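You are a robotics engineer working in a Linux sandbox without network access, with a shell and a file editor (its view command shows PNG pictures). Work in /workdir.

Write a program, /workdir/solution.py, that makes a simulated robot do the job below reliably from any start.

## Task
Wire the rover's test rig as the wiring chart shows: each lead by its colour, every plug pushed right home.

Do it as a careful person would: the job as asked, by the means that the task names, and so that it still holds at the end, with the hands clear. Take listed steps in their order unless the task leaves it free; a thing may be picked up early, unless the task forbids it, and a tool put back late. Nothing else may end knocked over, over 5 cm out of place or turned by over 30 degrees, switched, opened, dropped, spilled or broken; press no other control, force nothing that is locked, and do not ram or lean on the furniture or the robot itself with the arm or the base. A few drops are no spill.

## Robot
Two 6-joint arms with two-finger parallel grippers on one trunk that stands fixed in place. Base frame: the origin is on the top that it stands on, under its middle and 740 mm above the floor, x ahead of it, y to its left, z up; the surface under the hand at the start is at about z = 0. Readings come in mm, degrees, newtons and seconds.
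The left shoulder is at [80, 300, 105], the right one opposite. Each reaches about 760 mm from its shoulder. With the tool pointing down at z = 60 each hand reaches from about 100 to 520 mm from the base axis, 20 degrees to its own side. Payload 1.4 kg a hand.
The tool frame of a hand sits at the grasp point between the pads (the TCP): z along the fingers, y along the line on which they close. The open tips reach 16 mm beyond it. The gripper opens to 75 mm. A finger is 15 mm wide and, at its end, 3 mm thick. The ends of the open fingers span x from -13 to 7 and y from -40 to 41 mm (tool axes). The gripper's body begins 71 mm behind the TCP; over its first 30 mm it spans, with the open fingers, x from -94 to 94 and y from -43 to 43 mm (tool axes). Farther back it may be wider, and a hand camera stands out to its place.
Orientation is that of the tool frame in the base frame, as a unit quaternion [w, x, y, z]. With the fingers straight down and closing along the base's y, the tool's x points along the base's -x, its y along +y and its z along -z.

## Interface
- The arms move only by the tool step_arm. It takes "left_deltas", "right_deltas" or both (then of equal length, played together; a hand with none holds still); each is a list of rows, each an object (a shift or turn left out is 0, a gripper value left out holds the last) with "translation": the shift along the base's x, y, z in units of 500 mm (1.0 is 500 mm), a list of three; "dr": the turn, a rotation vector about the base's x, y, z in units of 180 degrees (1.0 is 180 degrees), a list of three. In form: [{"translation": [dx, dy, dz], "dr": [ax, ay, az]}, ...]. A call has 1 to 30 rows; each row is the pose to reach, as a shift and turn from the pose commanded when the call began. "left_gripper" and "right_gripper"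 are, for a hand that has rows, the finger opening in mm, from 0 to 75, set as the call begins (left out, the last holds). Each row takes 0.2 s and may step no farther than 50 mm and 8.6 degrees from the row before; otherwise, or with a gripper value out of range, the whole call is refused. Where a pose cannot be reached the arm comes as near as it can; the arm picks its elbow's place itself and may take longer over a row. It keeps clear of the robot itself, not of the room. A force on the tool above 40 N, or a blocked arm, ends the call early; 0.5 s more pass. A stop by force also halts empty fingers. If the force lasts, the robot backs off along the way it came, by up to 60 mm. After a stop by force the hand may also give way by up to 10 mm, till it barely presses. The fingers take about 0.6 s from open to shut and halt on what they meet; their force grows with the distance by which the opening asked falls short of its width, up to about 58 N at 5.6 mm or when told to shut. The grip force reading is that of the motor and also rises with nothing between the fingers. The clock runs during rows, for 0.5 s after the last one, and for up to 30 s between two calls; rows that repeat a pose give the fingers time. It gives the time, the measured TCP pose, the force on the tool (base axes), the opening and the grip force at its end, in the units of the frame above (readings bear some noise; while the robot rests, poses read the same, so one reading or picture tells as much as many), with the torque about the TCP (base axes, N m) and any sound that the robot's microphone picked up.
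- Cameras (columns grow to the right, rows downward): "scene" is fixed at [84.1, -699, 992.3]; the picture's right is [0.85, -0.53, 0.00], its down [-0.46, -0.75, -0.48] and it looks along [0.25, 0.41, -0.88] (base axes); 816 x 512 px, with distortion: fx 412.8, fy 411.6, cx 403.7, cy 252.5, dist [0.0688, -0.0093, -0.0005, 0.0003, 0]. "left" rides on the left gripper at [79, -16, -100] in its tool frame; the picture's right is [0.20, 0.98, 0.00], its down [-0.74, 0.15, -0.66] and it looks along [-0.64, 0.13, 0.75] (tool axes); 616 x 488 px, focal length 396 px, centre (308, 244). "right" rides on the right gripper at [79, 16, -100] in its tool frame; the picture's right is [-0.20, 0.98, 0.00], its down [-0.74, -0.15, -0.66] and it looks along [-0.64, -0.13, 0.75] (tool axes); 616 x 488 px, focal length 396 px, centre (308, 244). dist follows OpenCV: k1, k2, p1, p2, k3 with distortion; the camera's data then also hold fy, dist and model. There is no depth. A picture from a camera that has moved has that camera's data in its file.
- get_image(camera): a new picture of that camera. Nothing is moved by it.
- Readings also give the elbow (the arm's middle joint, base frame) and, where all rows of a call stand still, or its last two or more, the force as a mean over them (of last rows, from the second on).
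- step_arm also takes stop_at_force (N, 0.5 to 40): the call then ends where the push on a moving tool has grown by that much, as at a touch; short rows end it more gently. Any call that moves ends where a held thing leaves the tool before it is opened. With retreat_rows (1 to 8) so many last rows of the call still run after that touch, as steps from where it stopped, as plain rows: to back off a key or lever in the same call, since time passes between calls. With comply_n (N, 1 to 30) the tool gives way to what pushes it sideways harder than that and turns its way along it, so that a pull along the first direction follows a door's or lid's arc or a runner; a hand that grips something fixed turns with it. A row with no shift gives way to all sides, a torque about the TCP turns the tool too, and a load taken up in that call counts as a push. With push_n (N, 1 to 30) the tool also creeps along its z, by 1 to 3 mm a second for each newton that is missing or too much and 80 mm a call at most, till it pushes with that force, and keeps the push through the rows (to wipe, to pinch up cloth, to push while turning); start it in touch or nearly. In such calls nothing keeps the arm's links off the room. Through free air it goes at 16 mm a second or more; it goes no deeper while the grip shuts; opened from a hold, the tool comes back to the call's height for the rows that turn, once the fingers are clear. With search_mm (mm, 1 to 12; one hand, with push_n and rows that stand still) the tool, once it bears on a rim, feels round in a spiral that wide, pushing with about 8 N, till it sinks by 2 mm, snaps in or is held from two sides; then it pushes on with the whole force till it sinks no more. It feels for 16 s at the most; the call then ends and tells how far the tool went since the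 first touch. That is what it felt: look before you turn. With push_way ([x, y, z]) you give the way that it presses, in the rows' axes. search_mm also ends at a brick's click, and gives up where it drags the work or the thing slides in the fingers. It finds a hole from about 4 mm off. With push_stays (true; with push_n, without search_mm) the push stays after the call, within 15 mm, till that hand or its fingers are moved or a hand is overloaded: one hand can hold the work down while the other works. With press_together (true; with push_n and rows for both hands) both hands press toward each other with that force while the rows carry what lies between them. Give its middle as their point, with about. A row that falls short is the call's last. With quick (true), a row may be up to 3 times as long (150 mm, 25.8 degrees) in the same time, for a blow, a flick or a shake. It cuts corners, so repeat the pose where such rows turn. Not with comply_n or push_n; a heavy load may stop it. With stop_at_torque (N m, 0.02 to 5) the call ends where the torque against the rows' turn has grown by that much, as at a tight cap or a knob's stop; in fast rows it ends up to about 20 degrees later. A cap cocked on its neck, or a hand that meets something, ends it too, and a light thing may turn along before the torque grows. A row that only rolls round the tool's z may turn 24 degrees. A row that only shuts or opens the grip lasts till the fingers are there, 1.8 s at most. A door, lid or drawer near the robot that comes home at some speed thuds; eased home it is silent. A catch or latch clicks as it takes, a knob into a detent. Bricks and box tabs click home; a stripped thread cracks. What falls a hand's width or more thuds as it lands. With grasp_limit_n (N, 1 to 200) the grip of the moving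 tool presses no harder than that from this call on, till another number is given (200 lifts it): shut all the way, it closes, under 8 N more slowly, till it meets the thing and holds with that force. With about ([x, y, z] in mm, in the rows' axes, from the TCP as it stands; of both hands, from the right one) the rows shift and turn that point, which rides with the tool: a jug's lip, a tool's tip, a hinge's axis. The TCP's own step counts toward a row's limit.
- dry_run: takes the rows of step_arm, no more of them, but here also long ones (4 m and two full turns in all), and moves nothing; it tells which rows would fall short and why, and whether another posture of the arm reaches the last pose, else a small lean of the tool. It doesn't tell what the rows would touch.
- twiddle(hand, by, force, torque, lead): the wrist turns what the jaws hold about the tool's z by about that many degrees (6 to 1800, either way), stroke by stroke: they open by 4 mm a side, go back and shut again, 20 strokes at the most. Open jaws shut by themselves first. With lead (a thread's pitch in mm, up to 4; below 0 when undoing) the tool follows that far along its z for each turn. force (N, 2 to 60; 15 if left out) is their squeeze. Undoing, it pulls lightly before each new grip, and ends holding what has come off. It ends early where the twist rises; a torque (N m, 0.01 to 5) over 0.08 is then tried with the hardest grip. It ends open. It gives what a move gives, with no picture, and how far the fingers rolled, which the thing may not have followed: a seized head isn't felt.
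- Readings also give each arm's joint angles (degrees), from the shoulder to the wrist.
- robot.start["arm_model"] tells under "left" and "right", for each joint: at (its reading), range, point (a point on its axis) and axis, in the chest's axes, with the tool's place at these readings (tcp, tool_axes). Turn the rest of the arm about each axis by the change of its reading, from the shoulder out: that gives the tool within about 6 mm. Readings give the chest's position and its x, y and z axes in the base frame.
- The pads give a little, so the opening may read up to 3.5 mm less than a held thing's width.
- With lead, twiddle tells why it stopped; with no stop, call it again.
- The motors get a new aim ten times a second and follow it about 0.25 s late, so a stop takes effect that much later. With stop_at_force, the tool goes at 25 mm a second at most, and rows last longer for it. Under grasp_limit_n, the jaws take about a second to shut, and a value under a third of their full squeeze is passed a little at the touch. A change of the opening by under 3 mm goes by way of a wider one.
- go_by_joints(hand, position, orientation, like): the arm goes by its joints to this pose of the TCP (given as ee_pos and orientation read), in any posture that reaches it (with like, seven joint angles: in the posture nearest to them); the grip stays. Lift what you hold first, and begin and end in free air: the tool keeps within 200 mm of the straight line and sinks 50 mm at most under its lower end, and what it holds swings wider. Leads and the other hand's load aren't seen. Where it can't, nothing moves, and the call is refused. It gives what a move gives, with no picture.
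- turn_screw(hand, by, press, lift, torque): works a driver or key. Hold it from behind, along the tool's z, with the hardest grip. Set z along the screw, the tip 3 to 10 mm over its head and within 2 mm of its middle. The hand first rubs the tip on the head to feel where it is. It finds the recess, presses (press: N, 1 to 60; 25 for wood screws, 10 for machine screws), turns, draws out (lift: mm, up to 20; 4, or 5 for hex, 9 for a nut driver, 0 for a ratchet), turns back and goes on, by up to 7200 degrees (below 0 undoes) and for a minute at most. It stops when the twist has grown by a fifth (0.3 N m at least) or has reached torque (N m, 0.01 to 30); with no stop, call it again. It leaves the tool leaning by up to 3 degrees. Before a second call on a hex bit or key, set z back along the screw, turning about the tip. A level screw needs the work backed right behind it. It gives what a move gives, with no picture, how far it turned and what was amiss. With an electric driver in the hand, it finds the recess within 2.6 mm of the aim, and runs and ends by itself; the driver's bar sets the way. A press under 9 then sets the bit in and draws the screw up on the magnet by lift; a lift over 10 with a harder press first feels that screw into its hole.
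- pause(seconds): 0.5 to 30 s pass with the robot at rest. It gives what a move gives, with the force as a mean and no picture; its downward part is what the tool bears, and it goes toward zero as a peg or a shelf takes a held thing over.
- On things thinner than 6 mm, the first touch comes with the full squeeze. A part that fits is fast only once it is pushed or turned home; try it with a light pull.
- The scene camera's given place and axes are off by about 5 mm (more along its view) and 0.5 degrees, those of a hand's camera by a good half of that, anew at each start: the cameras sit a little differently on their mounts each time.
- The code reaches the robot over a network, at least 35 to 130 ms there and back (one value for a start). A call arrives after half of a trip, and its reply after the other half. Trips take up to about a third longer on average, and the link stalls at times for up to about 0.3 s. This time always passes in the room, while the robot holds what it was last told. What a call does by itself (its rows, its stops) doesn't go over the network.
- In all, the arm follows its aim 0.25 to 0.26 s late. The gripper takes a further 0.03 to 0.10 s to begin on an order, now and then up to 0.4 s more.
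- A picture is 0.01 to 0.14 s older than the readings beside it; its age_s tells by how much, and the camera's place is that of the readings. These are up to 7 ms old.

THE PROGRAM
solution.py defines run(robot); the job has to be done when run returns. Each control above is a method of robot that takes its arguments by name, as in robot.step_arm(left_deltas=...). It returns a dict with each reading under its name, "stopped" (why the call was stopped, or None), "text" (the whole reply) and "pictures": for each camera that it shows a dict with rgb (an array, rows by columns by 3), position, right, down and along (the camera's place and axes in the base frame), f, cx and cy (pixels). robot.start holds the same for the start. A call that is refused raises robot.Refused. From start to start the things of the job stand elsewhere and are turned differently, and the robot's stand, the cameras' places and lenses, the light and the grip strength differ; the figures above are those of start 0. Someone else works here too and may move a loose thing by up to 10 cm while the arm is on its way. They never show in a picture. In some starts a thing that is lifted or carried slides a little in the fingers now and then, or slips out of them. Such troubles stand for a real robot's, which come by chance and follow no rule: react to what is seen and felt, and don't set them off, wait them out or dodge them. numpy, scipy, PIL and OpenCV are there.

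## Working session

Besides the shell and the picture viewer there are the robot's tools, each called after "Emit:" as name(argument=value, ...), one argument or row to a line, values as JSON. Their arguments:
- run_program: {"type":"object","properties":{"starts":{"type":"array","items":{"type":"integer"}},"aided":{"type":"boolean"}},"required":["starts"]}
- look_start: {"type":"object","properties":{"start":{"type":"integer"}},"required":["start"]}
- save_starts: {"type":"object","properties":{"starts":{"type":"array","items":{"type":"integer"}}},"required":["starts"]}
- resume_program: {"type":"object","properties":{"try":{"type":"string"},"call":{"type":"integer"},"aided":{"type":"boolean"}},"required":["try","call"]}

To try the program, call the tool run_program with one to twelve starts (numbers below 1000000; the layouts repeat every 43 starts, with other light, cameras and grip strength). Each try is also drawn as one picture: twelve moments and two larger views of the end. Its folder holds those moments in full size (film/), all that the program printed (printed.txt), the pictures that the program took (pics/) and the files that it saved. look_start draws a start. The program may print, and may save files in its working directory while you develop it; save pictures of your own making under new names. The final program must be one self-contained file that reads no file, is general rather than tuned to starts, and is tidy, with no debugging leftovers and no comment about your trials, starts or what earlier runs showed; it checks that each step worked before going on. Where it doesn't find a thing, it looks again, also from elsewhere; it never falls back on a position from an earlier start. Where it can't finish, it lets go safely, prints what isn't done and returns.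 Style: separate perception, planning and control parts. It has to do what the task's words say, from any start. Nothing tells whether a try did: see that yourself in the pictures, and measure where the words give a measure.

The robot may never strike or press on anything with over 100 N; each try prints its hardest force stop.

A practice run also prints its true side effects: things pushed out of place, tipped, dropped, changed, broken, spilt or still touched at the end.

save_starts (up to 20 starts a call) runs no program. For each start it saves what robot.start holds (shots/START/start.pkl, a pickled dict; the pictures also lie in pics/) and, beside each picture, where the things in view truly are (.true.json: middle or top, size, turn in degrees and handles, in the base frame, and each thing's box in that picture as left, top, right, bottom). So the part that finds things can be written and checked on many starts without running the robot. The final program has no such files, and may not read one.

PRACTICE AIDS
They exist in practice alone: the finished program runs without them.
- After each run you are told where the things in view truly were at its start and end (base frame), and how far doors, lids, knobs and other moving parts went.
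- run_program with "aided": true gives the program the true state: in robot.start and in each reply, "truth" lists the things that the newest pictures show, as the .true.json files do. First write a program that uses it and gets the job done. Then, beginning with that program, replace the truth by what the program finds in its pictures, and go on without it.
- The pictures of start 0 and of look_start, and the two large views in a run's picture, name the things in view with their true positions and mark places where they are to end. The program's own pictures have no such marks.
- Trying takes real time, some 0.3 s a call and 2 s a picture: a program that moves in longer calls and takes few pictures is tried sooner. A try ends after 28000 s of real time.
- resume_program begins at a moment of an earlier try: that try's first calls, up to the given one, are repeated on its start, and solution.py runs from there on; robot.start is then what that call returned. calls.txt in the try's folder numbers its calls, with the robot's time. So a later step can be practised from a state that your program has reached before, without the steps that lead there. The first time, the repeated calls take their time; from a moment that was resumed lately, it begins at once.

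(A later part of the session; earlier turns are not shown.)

```bash
cd /workdir; cat src/70* src/72*
```

```text
# ======================================================================================
# Control: looking about
# ======================================================================================

class Scout:
    """Moves the hand cameras about, and keeps the room and the calibration up to date with what they see."""

    def __init__(self, arms, room, planner):
        self.arms, self.room, self.planner = arms, room, planner
        self.calibration = room.calibration
        self.marks = RigMarks()
        self.worker = None

    def travel(self, arm, pose, opening=None):
        """Take an empty hand to a pose, with the other arm out of its way."""
        for other in self.arms.values():
            if other is not arm:
                self.park(other)
        arm.follow(self.planner.route(arm.side, arm.joints, arm.joints_for(pose)), opening=opening)

    def visit(self, arm, pose):
        """Take a wide open hand to a pose for a picture; tell whether it got there."""
        try:
            self.travel(arm, pose, 75)
        except Setback:
            return False
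        return True

    def park(self, arm):
        goal = self.planner.aloft(np.zeros(6))
        if np.abs(arm.joints - goal).max() > 4:
            arm.follow(self.planner.route(arm.side, arm.joints, goal))

    def look(self, arm):
        view = arm.look()
        self.register(view)
        return view

    def register(self, view):
        """Correct a view's pose by the rig's marks in it, also if the rig has been moved; tell whether it worked."""
        expected = (view.sample(view.clear, self.room.rig.at(MARKS[None])) > 0.9).sum()
        for reach, least in ((8, 3), (35, 5), (130, 6), (8, 1)):
            if expected >= (3 if reach < 20 else 10) and self._take_marks(view, reach, least):
                return reach < 20 or self._take_marks(view, 8, 3)
        return False

    def _take_marks(self, view, reach, least):
        marks, pixels = self.marks.find(view, self.room.rig, reach)
        taken = len(marks) >= least and (self.calibration.update(view, marks, pixels) or (
            len(marks) >= 6 and self.calibration.update(view, marks, pixels, rig_moved=True)))
        view.tool = self.calibration.tool(view.side, view.joints)
        return taken

    def measure_cameras(self):
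        """Find each camera's place on its hand, from a picture that shows the fingertips against the table."""
        for arm in self.arms.values():
            arm.open(75)
            mount = measure_mount(arm.look())
            for turn, reach in ((0, 170), (-35, 170), (35, 170), (60, 200), (20, 260)):
                if mount is not None:
                    break
                facing = MIRROR[arm.side] * turn
                self.visit(arm, Pose(FOOT[arm.side] + level(facing) * reach + UP * 135, hand_axes(facing, 0)))
                mount = measure_mount(arm.look())
            arm.mount = mount or arm.mount

    def find_rig(self):
        """Look over the table between the arms till the sockets show."""
        for (turn, reach, tilt), side in product(((25, 215, 8), (5, 260, 10), (50, 250, 10), (25, 150, 0),
                                                  (30, 320, 15), (-20, 230, 8)), reversed(SIDES)):
            arm, facing = self.arms[side], MIRROR[side] * turn
            self.calibration.guess_rig(Pose(FOOT[side] + level(facing) * (reach + 15), rot_z(-90)))
            self.visit(arm, Pose(FOOT[side] + level(facing) * reach + UP * (140 + tilt), hand_axes(facing, tilt)))
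            view = arm.look()
            if self._take_marks(view, 150, 7) and self._take_marks(view, 8, 6):
                self.marks.learn(view, self.room.rig)
                self.worker = min(self.arms.values(), key=lambda a: norm(FOOT[a.side] - self.room.rig.p))
                return
        raise GiveUp("the rig was not found")

    def rig_views(self, stations, tilt=0):
        """The worker's registered pictures of the rig; a station is a spot on it, a distance and a turn."""
        worker = self.worker
        for u, v, distance, turn in stations:
            rig = self.room.rig
            pose = self.planner.viewpoint(worker.side, worker.mount, rig.at(vec(u, v, TOP + 5)), distance,
                                          heading(rig.R[:, 1]) + turn, tilt)
            if pose is not None and self.visit(worker, pose):
                view = worker.look()
                if self.register(view):
                    yield view

    def calibrate(self):
        for view in self.rig_views(((0, 20, 220, 0), (-75, 45, 175, 25), (75, 45, 175, -25), (0, 30, 170, -50),
                                    (0, 30, 170, 50))):
            self.marks.learn(view, self.room.rig)

    def find_rig_again(self):
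        next(self.rig_views(((0, 30, 250, 0), (-40, 30, 290, 30), (40, 30, 290, -30), (0, 30, 340, 0)), 10), None)

    def seated_gaps(self):
        """How far each seated plug stands proud of its socket; None for one that is not made out."""
        evidence = {socket: [] for socket in self.room.seated}
        for view in self.rig_views(((-70, 30, 200, 15), (-30, 50, 200, -25), (0, 20, 200, 0), (30, 50, 200, 25),
                                    (70, 30, 200, -15)), 20):
            for socket, colour in self.room.seated.items():
                evidence[socket].append(gap_evidence(view, colour, self.room.rig.at(SOCKETS[socket])))
        return {socket: standing_gap(seen) for socket, seen in evidence.items()}

    def gap_seen(self, arm, socket):
        """How far a plug stands proud, as the camera sees it from where it is; None if it is not made out."""
        view = arm.look()
        if not self.register(view):
            return None
        return standing_gap([gap_evidence(view, self.room.seated[socket], self.room.rig.at(SOCKETS[socket]))])

    def calibrate_helper(self):
        helper = next(arm for arm in self.arms.values() if arm is not self.worker)
        for u, distance in ((50, 220), (20, 290)):
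            spot = self.room.rig.at(vec(u * MIRROR[helper.side], 35, TOP + 5))
            pose = self.planner.viewpoint(helper.side, helper.mount, spot, distance)
            if pose is not None and self.visit(helper, pose):
                self.look(helper)

    def read_chart(self):
        """Look at the chart from one place after another till the colour of each of its dots has been seen twice."""
        arm, votes = self.worker, np.zeros((len(CHART_DOTS), len(COLOURS)))
        for distance, turn in product((380, 440, 320), (0, -15, 15, -30, 30)):
            chart = self.room.chart or self.room.likely_chart
            pose = self.planner.viewpoint(arm.side, arm.mount, chart.at(vec(0, -45, 150)), distance,
                                          heading(chart.R[:, 1]) + turn, 50)
            if pose is None or not self.visit(arm, pose):
                continue
            view = self.look(arm)
            chart = find_chart(view, self.room.likely_chart)
            seen = dot_votes(view, chart)
            if seen is not None:
                self.room.chart, votes = chart, votes + seen
            if wiring_of(votes, 2):
                break
        wiring = wiring_of(votes, 1)
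        if wiring is None:
            raise GiveUp("the chart could not be read")
        return wiring

    def sight_plugs(self, view, colour):
        """Note the loose plugs of a colour that a picture shows, and forget those that it should show and does not."""
        tethered = self.room.anchor(colour) is not None
        found = [plug for plug in find_plugs(view, colour, self.room.is_open, tethered)
                 if self.room.in_sight(view.camera.p, plug.middle) and self.room.trouble(plug) < 3]
        kept = [plug for plug in self.room.plugs[colour]
                if all(norm(plug.middle - new.middle) > 45 for new in found)
                and not (shows(view, plug) and norm(plug.middle - view.camera.p) < 300)]
        self.room.plugs[colour] = sorted(found + kept, key=lambda plug: -plug.score)[:1 if tethered else 2]
        return found

    def search(self, colours, spots, distance=290):
        """Look at one spot after another till each colour is found; a lead is followed from one end to the other."""
        seen = np.full((1, 3), np.inf)
        while True:
            known = [self.room.plugs[colour] for colour in colours]
            far_ends = [ends[0].point(GRIP_SPOT + LEAD_LENGTH) for ends in known
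                        if len(ends) == 1 and self.room.anchor(ends[0].colour) is None]
            spot = next((spot for spot in far_ends + ([] if all(known) else spots) if spot[0] > 20
                         and self.room.is_open(spot) and np.linalg.norm((seen - spot)[:, :2], axis=1).min() > 25), None)
            if spot is None:
                return
            seen = np.vstack([seen, spot])
            view = self.view_of(spot, distance)
            if view is not None:
                seen = np.vstack([seen, self._covered(view)])
                for colour in colours:
                    self.sight_plugs(view, colour)

    def view_of(self, spot, distance):
        """A picture of a spot by the handier arm; None if neither gets one."""
        for arm in sorted(self.arms.values(), key=lambda a: norm(FOOT[a.side] - spot) - 120 * (a is self.worker)):
            pose = self.planner.viewpoint(arm.side, arm.mount, spot, distance)
            if pose is not None and self.visit(arm, pose):
                return self.look(arm)
        return None

    @staticmethod
    def _covered(view):
        """Spots on the table that a picture shows well, with room round them."""
        spots = grid(np.arange(0, ROOM_BACK, 30), np.arange(-900, 901, 30), BODY_RADIUS).reshape(-1, 3)
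        around = spots[:, None] + np.array([level(yaw) * 62 for yaw in range(0, 360, 45)])
        near = np.linalg.norm(spots - view.camera.p, axis=1) < 410
        return spots[near & (view.sample(view.clear, around).min(axis=1) > 0.5)]

    def tether_spots(self, socket, likely):
        """Spots where the free end of a seated lead may lie, the likeliest first."""
        anchor = self.room.rig.at(SOCKETS[socket] * vec(1, 1, 0))
        spots = [anchor + level(yaw) * TETHER + UP * 15 for yaw in range(0, 360, 15)]
        return sorted(spots, key=lambda spot: norm(spot - likely))[:11]

    def table_spots(self):
        """Spots all over the table, those beside the rig first."""
        middle = self.room.rig.p[1]
        rounds = (((330, 460), (400,)), ((330, 460), (540, 260)), ((230, 560), (400, 260, 540)),
                  ((330, 460, 560, 230), (130, 660)), ((0, 120), (150, 260, 400, 540)))
        return [vec(x, middle + wing * aside, BODY_RADIUS)
                for asides, xs in rounds for wing in (-1, 1) for aside in asides for x in xs]


# ======================================================================================
# Control: handling plugs
# ======================================================================================

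LOOSE_GAP, BLOCKED_GAP = 0.9, 1.9     # under a plug that needs another push, and under one that rests on a lead


class Handler:
    """Picks plugs up, lays them down, swivels them in the grip, and pushes or pulls those in a socket."""

    def __init__(self, scout):
        self.scout, self.room, self.planner = scout, scout.room, scout.planner

    def inspect(self, arm, plug, pin_away):
        """Look closely at a plug; give it as it really lies, and the picture."""
        facing = plug.yaw + (0 if pin_away else 180)
        facing += 65 if wrap(heading(plug.middle - FOOT[arm.side]) - facing) > 0 else -65
        pose = self.planner.viewpoint(arm.side, arm.mount, plug.middle, 185, facing)
        if pose is None:
            raise Setback(f"there is no view of the {plug.colour} plug")
        self.scout.travel(arm, pose, GRIP_OPENING)
        view = self.scout.look(arm)
        near = [new for new in self.scout.sight_plugs(view, plug.colour) if norm(new.middle - plug.middle) < 60]
        if not near:
            self.room.plugs[plug.colour] = [known for known in self.room.plugs[plug.colour] if known is not plug]
            raise Setback(f"the {plug.colour} plug is not where it was seen")
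        return near[0], view

    def pick(self, arm, plug, grasp):
        """Take a plug in a firm grip; give it as it lay, and the grasp as it was made."""
        plug, first = self.inspect(arm, plug, grasp.pin_away)
        grasp = self.planner.regrasp(grasp, plug)
        if grasp is None:
            raise Setback(f"the {plug.colour} plug lies out of reach")
        self.scout.travel(arm, grasp.pose(plug).shifted(UP * 32))
        closer = fit_plug([first, self.scout.look(arm)], plug, self.room.anchor(plug.colour) is not None)
        if closer.score > 0.25 and norm(closer.middle - plug.middle) < 20:
            plug = closer
        if grasp.for_work and grasp.slant(plug) < PICK_SLANTS[0] + 3:
            grasp = self.planner.regrasp(grasp, plug) or grasp
        pose = grasp.pose(plug)
        arm.line(pose.shifted(UP * 16), GRIP_POINT, 12)
        arm.settle(pose.shifted(UP * 16), GRIP_POINT)
        rise = resting_height(plug.dip) - BODY_RADIUS
        self.touch_down(arm, pose.shifted(-UP * rise))
        if rise > 4:
            arm.line(arm.pose.shifted(UP * (rise - 1.5)), GRIP_POINT, 6)
        arm.grip_firmly()
        if not arm.holds_plug:
            raise Setback(f"the fingers did not close on the {plug.colour} plug alone")
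        return plug, grasp

    @staticmethod
    def touch_down(arm, pose):
        """Lower the hand toward a pose, and past it, till the table stops it."""
        arm.line(pose.shifted(UP * 7), GRIP_POINT, 5)
        height = arm.pose.at(GRIP_POINT)[2]
        for depth in np.arange(-4, 14, 3):
            arm.follow([arm.joints_for(pose.shifted(-UP * depth))])
            before, height = height, arm.pose.at(GRIP_POINT)[2]
            if before - height < 1.2 and height - (pose.at(GRIP_POINT)[2] - depth) > 2:
                return

    def tow(self, arm, colour, pose):
        arm.follow(self.planner.route(arm.side, arm.joints, arm.joints_for(pose), colour))
        self.check_grip(arm, colour)

    @staticmethod
    def check_grip(arm, colour):
        if not arm.holds_plug:
            raise Setback(f"the {colour} plug slipped out of the fingers")

    def lift(self, arm, height):
        arm.follow([self.planner.raised(arm.side, arm.joints, height)])

    def release(self, arm):
        """Open the fingers and draw them back."""
        pose = arm.pose
        arm.open(GRIP_OPENING if self.room.is_open(pose.p) else SOCKET_OPENING)
        arm.line(pose.shifted(UP * 12 - pose.R[:, 2] * 15), step=12)

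    def let_go(self, arm):
        self.release(arm)
        self.lift(arm, arm.pose.p[2] + 45)

    def lay_down(self, arm, plug, grasp, laid):
        """Lay a plug that was just picked up somewhere else, towing its lead."""
        place = laid.middle * vec(1, 1, 0) + UP * resting_height(plug.dip)
        goal = grasp.pose(Plug(laid.colour, place, plug_axis(laid.yaw, plug.dip)))
        self.tow(arm, laid.colour, goal.shifted(UP * 20))
        arm.line(goal.shifted(UP * 2), GRIP_POINT, 6)
        self.let_go(arm)

    def lay_out(self, arm, layout, height):
        """Hoist the held lead and let its other end down where it is to lie; the next tow lays it down."""
        end = layout.free_end
        over = self.planner.hanging(arm.side, layout.landing, height)
        if over is None:
            raise Setback(f"there is no room to lay the {end.colour} lead out")
        start = self.planner.raised(arm.side, arm.joints, 170)
        arm.follow([start, self.planner.hoisted(start)])
        arm.follow([self.planner.hoisted(over), over])
        arm.rest(6)
        self.check_grip(arm, end.colour)

    def put_down(self, arm, layout):
        """Leave the held plug on the table, where the layout has the free end."""
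        end = layout.free_end
        grasp = self.planner.grasp(arm.side, end, True)
        if grasp is not None:
            self.tow(arm, end.colour, grasp.pose(end).shifted(UP * 26))
        self.let_go(arm)

    def grip_standing(self, arm, colour, socket):
        """Close the fingers on the plug in a socket; give it as they hold it."""
        held = Plug(colour, GRIP_POINT, rot_y(12) @ UP, 1)
        del self.room.seated[socket]
        axes = self.planner.upright(arm.side, arm.mount, held, socket)
        self.room.seated[socket] = colour
        if axes is None:
            raise Setback(f"socket {SOCKET_NAMES[socket]} is out of reach")

        def grip_pose(rise):
            return Pose.placing(held.point(0), self.room.rig.at(SOCKETS[socket]) + UP * rise, axes)

        self.scout.travel(arm, grip_pose(32), GRIP_OPENING)
        view = arm.look()
        if not self.scout.register(view):
            raise Setback(f"socket {SOCKET_NAMES[socket]} could not be made out")
        gap = np.clip(standing_gap([gap_evidence(view, colour, self.room.rig.at(SOCKETS[socket]))]) or 0, 0, 3)
        for rise in (30, 14, gap):
            arm.line(grip_pose(rise), GRIP_POINT, 6)
            arm.settle(grip_pose(rise), GRIP_POINT, 1.5)
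        arm.grip_gently()
        if arm.opening < 9:
            del self.room.seated[socket]
            raise Setback(f"the {colour} plug has left socket {SOCKET_NAMES[socket]}")
        return held

    @staticmethod
    def push_home(arm, held):
        """Push a plug down its socket till it goes no further, or plainly is not in it."""
        with suppress(Setback):
            for force, step in arm.press(held.tip, -UP, uprighted(arm.pose.R, held)):
                depth = TOP - arm.pose.at(held.tip)[2]
                if (force > 10 and depth < 4.5) or (force > 14 and depth > PIN_LENGTH - 2 and step < 0.8):
                    break
        arm.relax()

    @staticmethod
    def pull_out(arm, held):
        """Draw a plug up out of its socket; tell whether it came."""
        start = arm.pose
        for _ in arm.press(GRIP_POINT, UP, start.R):
            if arm.pose.at(held.tip)[2] > TOP - 2:
                arm.line(start.shifted(UP * max(TOP + 12 - start.at(held.tip)[2], 5)), GRIP_POINT, 6)
                return True
        arm.relax()
        return False

    def leave(self, arm, socket):
        """Let go of a plug in its socket; give the gap that is seen under it."""
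        self.release(arm)
        gap = self.scout.gap_seen(arm, socket) or 0
        self.lift(arm, arm.pose.p[2] + 45)
        return gap

    def push_again(self, arm, colour, socket):
        """Push a seated plug once more; give the gap that is then seen under it."""
        self.push_home(arm, self.grip_standing(arm, colour, socket))
        return self.leave(arm, socket)

    def leave_home(self, arm, colour, socket):
        """Leave a plug in its socket, pushing it again if it stands proud; tell whether it then seems home."""
        return self.leave(arm, socket) <= LOOSE_GAP or self.push_again(arm, colour, socket) < BLOCKED_GAP

    def unplug(self, arm, colour, socket):
        """Pull a seated plug out; give it as the fingers hold it."""
        held = self.grip_standing(arm, colour, socket)
        if not self.pull_out(arm, held):
            raise Setback(f"the {colour} plug would not come out")
        del self.room.seated[socket]
        return held

    def swivel(self, arm, slant, layout):
        """Turn the held plug toward the camera: its pin bears on the rig while the hand circles round it."""
        colour = layout.free_end.colour
        plan = self.planner.swivel(arm.side, slant, layout, layout.socket in self.room.seated)
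        if plan is None:
            raise Setback(f"there is no room to swivel the {colour} plug")
        self.tow(arm, colour, plan.poses()[0].shifted(UP * 28 - level(plan.yaw) * 12))
        before = self.room.rig
        self.scout.look(arm)
        moved = self.room.rig @ before.inverse()
        poses, ahead = [moved @ pose for pose in plan.poses()], moved.R @ level(plan.yaw)
        arm.line(poses[0].shifted(-ahead * 9), PIVOT, 8)
        arm.settle(poses[0].shifted(-ahead * 9), PIVOT, 1.5)
        arm.grip_lightly()
        with suppress(Setback):
            self._circle(arm, poses, ahead)
        arm.grip_firmly()
        self.check_grip(arm, colour)
        arm.line(arm.pose.shifted(-ahead * 6))
        self.lift(arm, 85)
        self.check_grip(arm, colour)

    @staticmethod
    def _circle(arm, poses, ahead):
        """Go through the poses of a swivel, pushing ahead just hard enough to keep up with them."""
        push = 0.8
        for pose in poses:
            for _ in range(5):
                arm.follow([arm.joints_for(pose)], load=arm.loading(PIVOT, ahead * push))
                behind = (pose.at(PIVOT) - arm.pose.at(PIVOT)) @ ahead
                push = np.clip(push + np.clip(0.15 * behind, -0.5, 0.5), 0.3, 3.5)
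                if behind < 3:
                    break
```

```bash
cd /workdir; cat src/74* src/80*
```

```text
class Insertion:
    """Puts the held plug into a socket.

    The joints stop a little at random, but the readings tell where. So the tip is set over the hole by
    repeated run-ups of two joints and let down by the shoulder alone. It first lands beside the hole, which
    tells how far the plug is from the camera. Each miss is measured in a picture.
    """

    TURRET, SHOULDER, WRIST = 0, 1, 3
    HOVERS, LANDINGS = 4, 6

    def __init__(self, handler, arm, colour, socket, held=None):
        self.handler, self.scout, self.planner = handler, handler.scout, handler.planner
        self.arm, self.colour, self.socket = arm, colour, socket
        self.pivot, self.doubt = held.middle if held else vec(6, 0, 10.5), 3
        self.views, self.held = [], held
        self.lags, self.rest = [arm.LAG], None

    @property
    def hole(self):
        return self.scout.room.rig.at(SOCKETS[self.socket])

    @property
    def ball(self):
        """The middle of the pin's round tip, in the tool frame."""
        return self.held.point(TIP_BALL)

    @property
    def lean(self):
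        return norm(turn_of(uprighted(self.arm.pose.R, self.held) @ self.arm.pose.R.T))

    def look(self):
        """Fit the held plug to a new picture, and to the last ones unless it has slid; tell if the rig was seen."""
        view = self.arm.look()
        registered = self.scout.register(view)
        self.held = fit_held([view], self.colour, self.pivot, self.doubt)
        if self.views:
            pooled = fit_held(self.views + [view], self.colour, self.pivot, self.doubt)
            if edge_match(view, pooled) > 0.9 * edge_match(view, self.held) or self.held.score < 0.5:
                self.held = pooled
            else:
                self.views = []
        self.views = self.views[-2:] + [view]
        return registered

    def plug_sits_well(self):
        """Whether the plug was made out, at a slant and a depth in the fingers that will do."""
        return (self.held.score > 0.4 and WORK_SLANTS[0] < slant_of(self.held) < WORK_SLANTS[1]
                and 5 < grip_spot(self.held) < 26)

    def run(self):
        for _ in range(self.HOVERS):
            self._hover(self._approach())
            if self._find_hole() and self._push():
                return
            if not self.handler.pull_out(self.arm, self.held):
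                return
            self.doubt = 2
        raise Setback(f"the {self.colour} plug would not go into socket {SOCKET_NAMES[self.socket]}")

    def sweep(self, yaw):
        """Draw the pin's tip over the rig past the socket, to shove aside a lead that lies there."""
        axes, arm, tip = self._approach(), self.arm, self.held.tip
        way, aside = (self.scout.room.rig.R @ level(yaw + turn) for turn in (0, 90))
        over = Pose.placing(tip, self.hole - way * 9 + aside * 5 + UP * 9, axes)
        arm.line(over, tip, 8)
        arm.settle(over, tip, 1.5)
        self.rest = (arm.command + arm.joints) / 2
        if not self._lower(tip, self._read(tip)[2] - 14):
            arm.line(arm.pose.shifted(way * 32), tip, 3, load=arm.loading(tip, -UP * 2.5))
        arm.line(arm.pose.shifted(UP * 20), tip, 6)

    def _upright(self):
        if not self.plug_sits_well():
            raise Setback(f"the {self.colour} plug sits badly in the fingers")
        axes = self.planner.upright(self.arm.side, self.arm.mount, self.held, self.socket)
        if axes is None:
            raise Setback(f"socket {SOCKET_NAMES[self.socket]} is out of reach")
        return axes

    def _approach(self):
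        """Bring the plug over the rig, on the camera's side of the socket; give the axes that hold it upright."""
        height, chased = 22, False
        for _ in range(4):
            hole, axes = self.hole, self._upright()
            back = unit(axes[:, 0] * vec(1, 1, 0)) * (14 + height / 2)
            self.handler.tow(self.arm, self.colour, Pose.placing(self.held.tip, hole + UP * height + back, axes))
            registered = self.look()
            if registered and norm(self.hole - hole) < 10:
                return uprighted(axes, self.held)
            if registered and chased:
                raise Snag(f"the {self.colour} lead pulls the rig along")
            height, chased = 22 if registered else 75, registered
        raise Setback(f"socket {SOCKET_NAMES[self.socket]} could not be made out")

    def _hover(self, axes):
        """Hold the plug so that the shoulder alone will set it down upright beside the hole.

        It comes in low and level, so that it shoves other leads aside and does not get them under it.
        """
        arm, tip = self.arm, self.held.tip
        q = arm.joints_for(Pose.placing(tip, self.hole + axes[:, 1] * 6, axes))
        q[self.SHOULDER] += 8 / jacobian(arm.side, q, tip)[2, self.SHOULDER]
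        hover = arm.calibration.tool(arm.side, q)
        arm.line(hover.shifted(unit(axes[:, 0] * vec(1, 1, 0)) * 21), tip, 8)
        arm.line(hover, tip, 8)
        arm.settle(hover, tip, 2)
        self.rest = (arm.command + arm.joints) / 2

    def _find_hole(self):
        """Set the tip down till it sinks into the hole; give up if the plug comes to lean, or rests on a lead."""
        tip, pose = self.ball, self.arm.pose
        goal = self._read(tip) + self.hole + pose.R[:, 1] * 6 + UP * PIN_RADIUS - pose.at(tip)
        for landing in range(self.LANDINGS):
            aimed = self._aim(tip, goal, 0.3 if landing else 1.5)
            if self._lower(tip, goal[2] - (2.5 if landing else 9)):
                return landing > 0
            miss = self._measure_miss()
            if miss is None:
                return False
            if miss[2] > 1.3 and norm(miss[:2]) < 3:
                return True
            if self.lean > 5.5:
                return False
            goal = self._landing(aimed, tip, self._read(tip)[2]) + miss
            self._rise(tip, goal[2] + 3.5)
        return False

    def _push(self):
        """Push the plug in; tell whether it is deep enough to stand by itself."""
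        snaps = self.arm.link.count("snap")
        self.handler.push_home(self.arm, self.held)
        if self.arm.link.count("snap") > snaps:
            return True
        self.look()
        front = self.views[-1].tool.at(self.held.point(0)) - self.hole
        return self.held.score > 0.4 and front[2] < 6.5 and norm(front[:2]) < 2.5

    def _read(self, point):
        """Where the readings put a point of the tool."""
        return forward(self.arm.side, self.arm.joints).at(point)

    def _landing(self, q, tip, height):
        """Where, by the readings, the shoulder alone brings the tip down to a height."""
        spot, way = forward(self.arm.side, q).at(tip), jacobian(self.arm.side, q, tip)[:, self.SHOULDER]
        return spot + way * (height - spot[2]) / way[2]

    def _still(self):
        """A command that leaves the joints where they are, and does not follow those that a lead pulls on."""
        steering = np.isin(range(6), (self.TURRET, self.SHOULDER, self.WRIST))
        return np.where(steering, (self.arm.command + self.arm.joints) / 2, self.rest)

    def _aim(self, tip, goal, within):
        """Run up with the turret and the wrist till the tip would land on the goal; give the joints' readings."""
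        arm, steering = self.arm, [self.TURRET, self.SHOULDER, self.WRIST]
        for run_up in range(12):
            q = arm.joints
            slope = jacobian(arm.side, q, tip)[:, steering]
            turns = np.zeros(6)
            turns[steering] = np.linalg.solve(slope, goal - self._landing(q, tip, goal[2]))
            off = np.zeros(6)
            off[steering] = np.abs(turns[steering]) * np.linalg.norm(slope[:2], axis=0)
            moving = (off > within * (1 + run_up / 10)) | (run_up == 0)
            moving &= np.isin(range(6), (self.TURRET, self.WRIST))
            if not moving.any():
                break
            lag, still = np.nanmean(self.lags[-12:] + [arm.LAG], axis=0), self._still()
            back = np.minimum(turns, 0) - 0.5
            arm.play([np.where(moving, q + step, still)
                      for step in (back - lag, back - lag, back + lag, *[turns + lag] * 3)])
            self.lags.append(np.where(moving, arm.command - arm.joints, np.nan))
        return arm.joints

    def _lower(self, tip, floor):
        """Let the tip down till it bears on something; tell whether it got below the floor instead."""
        arm, shoulder, command = self.arm, np.eye(6)[self.SHOULDER], self._still()
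        command[self.SHOULDER] = arm.joints[self.SHOULDER] + arm.LAG[self.SHOULDER]
        free_lag = arm.LAG[self.SHOULDER] + 0.3
        while True:
            height = self._read(tip)[2]
            command = command + 0.45 * shoulder
            arm.play([command - 0.22 * shoulder, command])
            lag = (command - arm.joints)[self.SHOULDER]
            if self._read(tip)[2] < floor:
                return True
            if height - self._read(tip)[2] > 1.6:
                free_lag = lag
            elif lag > min(free_lag + 0.8, 2.6):
                return False

    def _measure_miss(self):
        """The way from the resting tip to the hole's mouth; None if it is not made out or not down on the rig."""
        if not self.look() or self.held.score < 0.4:
            return None
        view, mouth = self.views[-1], self.hole + UP * PIN_RADIUS
        if view.tool.at(self.ball)[2] > mouth[2] + 8:
            return None
        on_top = view.on_level(view.project(self.ball, view.mount), mouth[2])
        if norm(mouth - on_top) < 3.5:
            return mouth - view.tool.at(self.ball)
        self.pivot, self.doubt = self.held.middle + view.tool.local(on_top) - self.ball, 0.4
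        self.held = fit_held(self.views, self.colour, self.pivot, self.doubt, [slant_of(self.held)])
        return mouth - on_top

    def _rise(self, tip, height):
        """Take the load off the tip and lift it by the shoulder."""
        arm, command = self.arm, self._still()
        rate = jacobian(arm.side, arm.joints, tip)[2, self.SHOULDER]
        command[self.SHOULDER] = arm.joints[self.SHOULDER] - arm.LAG[self.SHOULDER]
        for _ in range(5):
            short = height - self._read(tip)[2]
            if short < 1:
                return
            command[self.SHOULDER] += short / rate
            arm.play([command.copy()] * 2)


# ======================================================================================
# The job
# ======================================================================================

class Job:
    """Wires one lead after another. After a setback it frees the hands, looks again and goes on."""

    STEPS_PER_LEAD, CHECKS = 16, 7
    SWEEPS = (90, -90, 30, -150, 150, -30)       # the ways in which a socket is swept, on the rig

    def __init__(self, robot):
        self.link = Link(robot)
        calibration = Calibration()
        calibration.guess_rig(Pose(vec(270, 0, 0), rot_z(-90)))
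        self.arms = {side: Arm(self.link, side, calibration) for side in SIDES}
        self.room = Room(calibration)
        self.planner = Planner(self.room)
        self.scout = Scout(self.arms, self.room, self.planner)
        self.handler = Handler(self.scout)
        self.wiring, self.layouts, self.in_hand = None, {}, None
        self.hints = {colour: [] for colour in COLOURS}
        self.steps = dict.fromkeys(COLOURS, 0)
        self.misses = dict.fromkeys(COLOURS, 0)
        self.sweeps = [0] * len(SOCKETS)
        self.pushed_again, self.pops_explained = set(), 0

    @property
    def worker(self):
        return self.scout.worker

    def unfinished(self):
        """The leads that are not wired yet, in the order of work: one that is begun, then from the middle out."""
        def rank(colour):
            return (self.steps[colour] // 8, self.room.anchor(colour) is None,
                    abs(SOCKETS[max(self.wiring[colour]), 0]))
        return sorted((colour for colour, sockets in self.wiring.items()
                       if any(self.room.seated.get(socket) != colour for socket in sockets)), key=rank)

    def run(self):
        self.survey()
        for _ in range(self.CHECKS):
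            self.wire()
            if self.check():
                break
        else:
            raise GiveUp("not every plug was seen to be right home")
        if self.unfinished():
            raise GiveUp("there were too many setbacks")

    def survey(self):
        self.scout.measure_cameras()
        self.scout.find_rig()
        self.scout.calibrate()
        self.wiring = self.scout.read_chart()
        self.scout.calibrate_helper()
        self.scout.search(COLOURS, self.scout.table_spots())

    def wire(self):
        while self.unfinished() and self.steps[self.unfinished()[0]] < self.STEPS_PER_LEAD:
            colour = self.unfinished()[0]
            self.steps[colour] += 1
            try:
                if self.room.anchor(colour) is None:
                    self.first_end(colour)
                else:
                    self.second_end(colour)
            except Setback as setback:
                self.recover(colour, setback)

    def check(self):
        """Look at the seated plugs and see to the doubtful ones; tell whether there were none.

        Each lead's first plug is pushed again, since the lead has tugged at it, and after a stray pop all are.
        """
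        stray_pop, self.pops_explained = self.link.count("pop") > self.pops_explained, self.link.count("pop")
        sound = True
        for socket, gap in self.scout.seated_gaps().items():
            colour = self.room.seated[socket]
            doubtful = gap is None or gap > LOOSE_GAP or socket == self.room.anchor(colour)
            try:
                if stray_pop or (doubtful and socket not in self.pushed_again):
                    sound = False
                    self.handler.push_again(self.worker, colour, socket)
                    self.pushed_again.add(socket)
                elif gap is not None and gap > BLOCKED_GAP:
                    self.reseat(colour, socket)
                    return False
            except Setback as setback:
                self.recover(colour, setback)
                return False
        return sound

    def first_end(self, colour):
        """Seat one end of a loose lead, or bring the lead within the worker's reach."""
        self.scout.search([colour], self.hints[colour] + self.scout.table_spots())
        ends = self.room.plugs[colour]
        if not ends:
            self.room.troubles[colour] = []
            raise Setback(f"the {colour} lead was not found")
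        choices = [(grasp, end) for end in ends for grasp in [self.work_grasp(end)] if grasp]
        if not choices:
            return self.relay(colour, ends)
        grasp, end = min(choices, key=lambda choice: choice[0].cost + 2 * self.room.trouble(choice[1])
                         + max(0, 30 - self.room.crowding(colour, choice[1].middle)) / 10)
        layout = self.plan_layout(colour, self.wiring[colour])
        slant = self.take(end, grasp)
        self.handler.lay_out(self.worker, layout, HANG_HEIGHT)
        self.seat(self.swivel(colour, layout.socket, slant))

    def second_end(self, colour):
        """Seat the free end of a lead; if it cannot be taken as it lies, lay it or the whole lead down anew."""
        anchor, layout = self.room.anchor(colour), self.layout_of(colour)
        self.scout.search([colour], self.scout.tether_spots(anchor, layout.free_end.middle), 240)
        ends = self.room.plugs[colour]
        can_swivel = self.planner.swivel(self.worker.side, PICK_SLANTS[0], layout, True) is not None
        if not ends or not can_swivel or self.misses[colour] >= 4:
            return self.lay_out_anew(colour, anchor)
        grasp = self.work_grasp(ends[0])
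        if grasp is None:
            return self.rearrange(ends[0], anchor)
        slant = self.take(ends[0], grasp)
        self.seat(self.swivel(colour, next(socket for socket in self.wiring[colour] if socket != anchor), slant))

    def work_grasp(self, plug):
        return self.planner.grasp(self.worker.side, plug, True) if self.room.trouble(plug) < 2 else None

    def relay(self, colour, ends):
        plan = self.planner.relay(self.worker.side, ends)
        if plan is None:
            for end in ends:
                self.room.note_trouble(end)
            raise Setback(f"neither arm reaches the {colour} lead")
        end, grasp, laid, dragged = plan
        self.handler.lay_down(self.arms[grasp.side], *self.pick(end, grasp), laid)
        self.room.plugs[colour] = [laid] + ([dragged] if dragged else [other for other in ends if other is not end])

    def rearrange(self, end, anchor):
        plan = self.planner.rearrangement(self.worker.side, end, anchor)
        if plan is None:
            return self.lay_out_anew(end.colour, anchor)
        grasp, layout = plan
        self.misses[end.colour] += 2
        self.handler.lay_down(self.arms[grasp.side], *self.pick(end, grasp), layout.free_end)
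        self.layouts[end.colour], self.room.plugs[end.colour] = layout, []

    def lay_out_anew(self, colour, anchor):
        self.misses[colour], self.room.troubles[colour] = 0, self.room.troubles[colour][-2:]
        self.room.note_trouble(self.layouts[colour].free_end)
        layout = self.plan_layout(colour, self.wiring[colour])
        held = self.unplug(colour, anchor)
        self.handler.lay_out(self.worker, layout, UPRIGHT_HANG_HEIGHT)
        self.seat(Insertion(self.handler, self.worker, colour, layout.socket, held))

    def plan_layout(self, colour, sockets):
        layout = self.planner.layout(self.worker.side, colour, sockets)
        if layout is None:
            raise Setback(f"there is no room to lay the {colour} lead out")
        self.layouts[colour] = layout
        return layout

    def layout_of(self, colour):
        """A lead's layout; a new one if the lead has come to hang from its other socket."""
        anchor = self.room.anchor(colour)
        if anchor is None or anchor == self.layouts[colour].socket:
            return self.layouts[colour]
        return self.plan_layout(colour, [anchor])

    def pick(self, plug, grasp):
        try:
            return self.handler.pick(self.arms[grasp.side], plug, grasp)
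        except Setback:
            self.room.note_trouble(plug)
            raise

    def take(self, plug, grasp):
        """Pick a plug up for work; give its slant in the hand."""
        plug, grasp = self.pick(plug, grasp)
        self.in_hand, self.room.plugs[plug.colour] = plug.colour, []
        return grasp.slant(plug)

    def unplug(self, colour, socket):
        self.pops_explained += 1
        held = self.handler.unplug(self.worker, colour, socket)
        self.in_hand, self.room.plugs[colour] = colour, []
        return held

    def swivel(self, colour, socket, slant):
        """Swivel the held plug till it sits well in the fingers; give the insertion that is to follow."""
        for _ in range(3):
            self.handler.swivel(self.worker, slant, self.layouts[colour])
            insertion = Insertion(self.handler, self.worker, colour, socket)
            insertion.look()
            slant = slant_of(insertion.held) if insertion.held.score > 0.55 else -45
            if insertion.plug_sits_well() or slant > WORK_SLANTS[0] or (slant > -45 and grip_spot(insertion.held) < 8):
                break
        return insertion

    def seat(self, insertion):
        """Push the held plug home and let go of it."""
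        colour, socket = insertion.colour, insertion.socket
        insertion.run()
        self.room.seated[socket], self.in_hand, self.misses[colour] = colour, None, 0
        self.pushed_again -= set(self.wiring[colour])
        if not self.handler.leave_home(self.worker, colour, socket) and self.sweeps[socket] < 2:
            self.reseat(colour, socket)

    def reseat(self, colour, socket):
        """Put a plug that rests on a lead in anew, after sweeping that aside, each time another way."""
        insertion = Insertion(self.handler, self.worker, colour, socket, self.unplug(colour, socket))
        self.sweeps[socket] += 1
        insertion.sweep(self.SWEEPS[(self.sweeps[socket] - 1) % len(self.SWEEPS)])
        self.seat(insertion)

    def recover(self, colour, setback):
        print(f"Trying again: {setback}.")
        self.misses[colour] += 1
        if isinstance(setback, Snag):
            self.in_hand = None
        self.free_hands()
        lowest = min((arm.pose.p for arm in self.arms.values()), key=lambda place: place[2])
        self.hints[colour] = [vec(lowest[0], lowest[1], BODY_RADIUS)]
        if colour in self.layouts:
            self.hints[colour].append(self.layouts[colour].free_end.middle)
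        self.room.plugs[colour] = []
        self.scout.find_rig_again()

    def free_hands(self):
        """Put down what a hand still holds, and raise the open hands."""
        colour, self.in_hand = self.in_hand, None
        for arm in self.arms.values():
            with suppress(Setback):
                if colour is not None and arm is self.worker and arm.holds_plug:
                    arm.grip_firmly()
                    self.handler.lift(arm, 100)
                    self.handler.put_down(arm, self.layout_of(colour))
            with suppress(Setback):
                if arm.opening < SOCKET_OPENING + 3 or arm.pose.p[2] < 60:
                    self.handler.let_go(arm)

    def finish(self):
        self.free_hands()
        for arm in self.arms.values():
            with suppress(Setback):
                self.scout.park(arm)


def run(robot):
    job = Job(robot)
    try:
        job.run()
        print("Every lead is wired as the chart shows.")
    except (GiveUp, Setback) as reason:
        left = COLOURS if job.wiring is None else job.unfinished()
        print(f"Not done, since {reason}. Still to be wired: {', '.join(left) or 'none'}.")
    job.finish()
```

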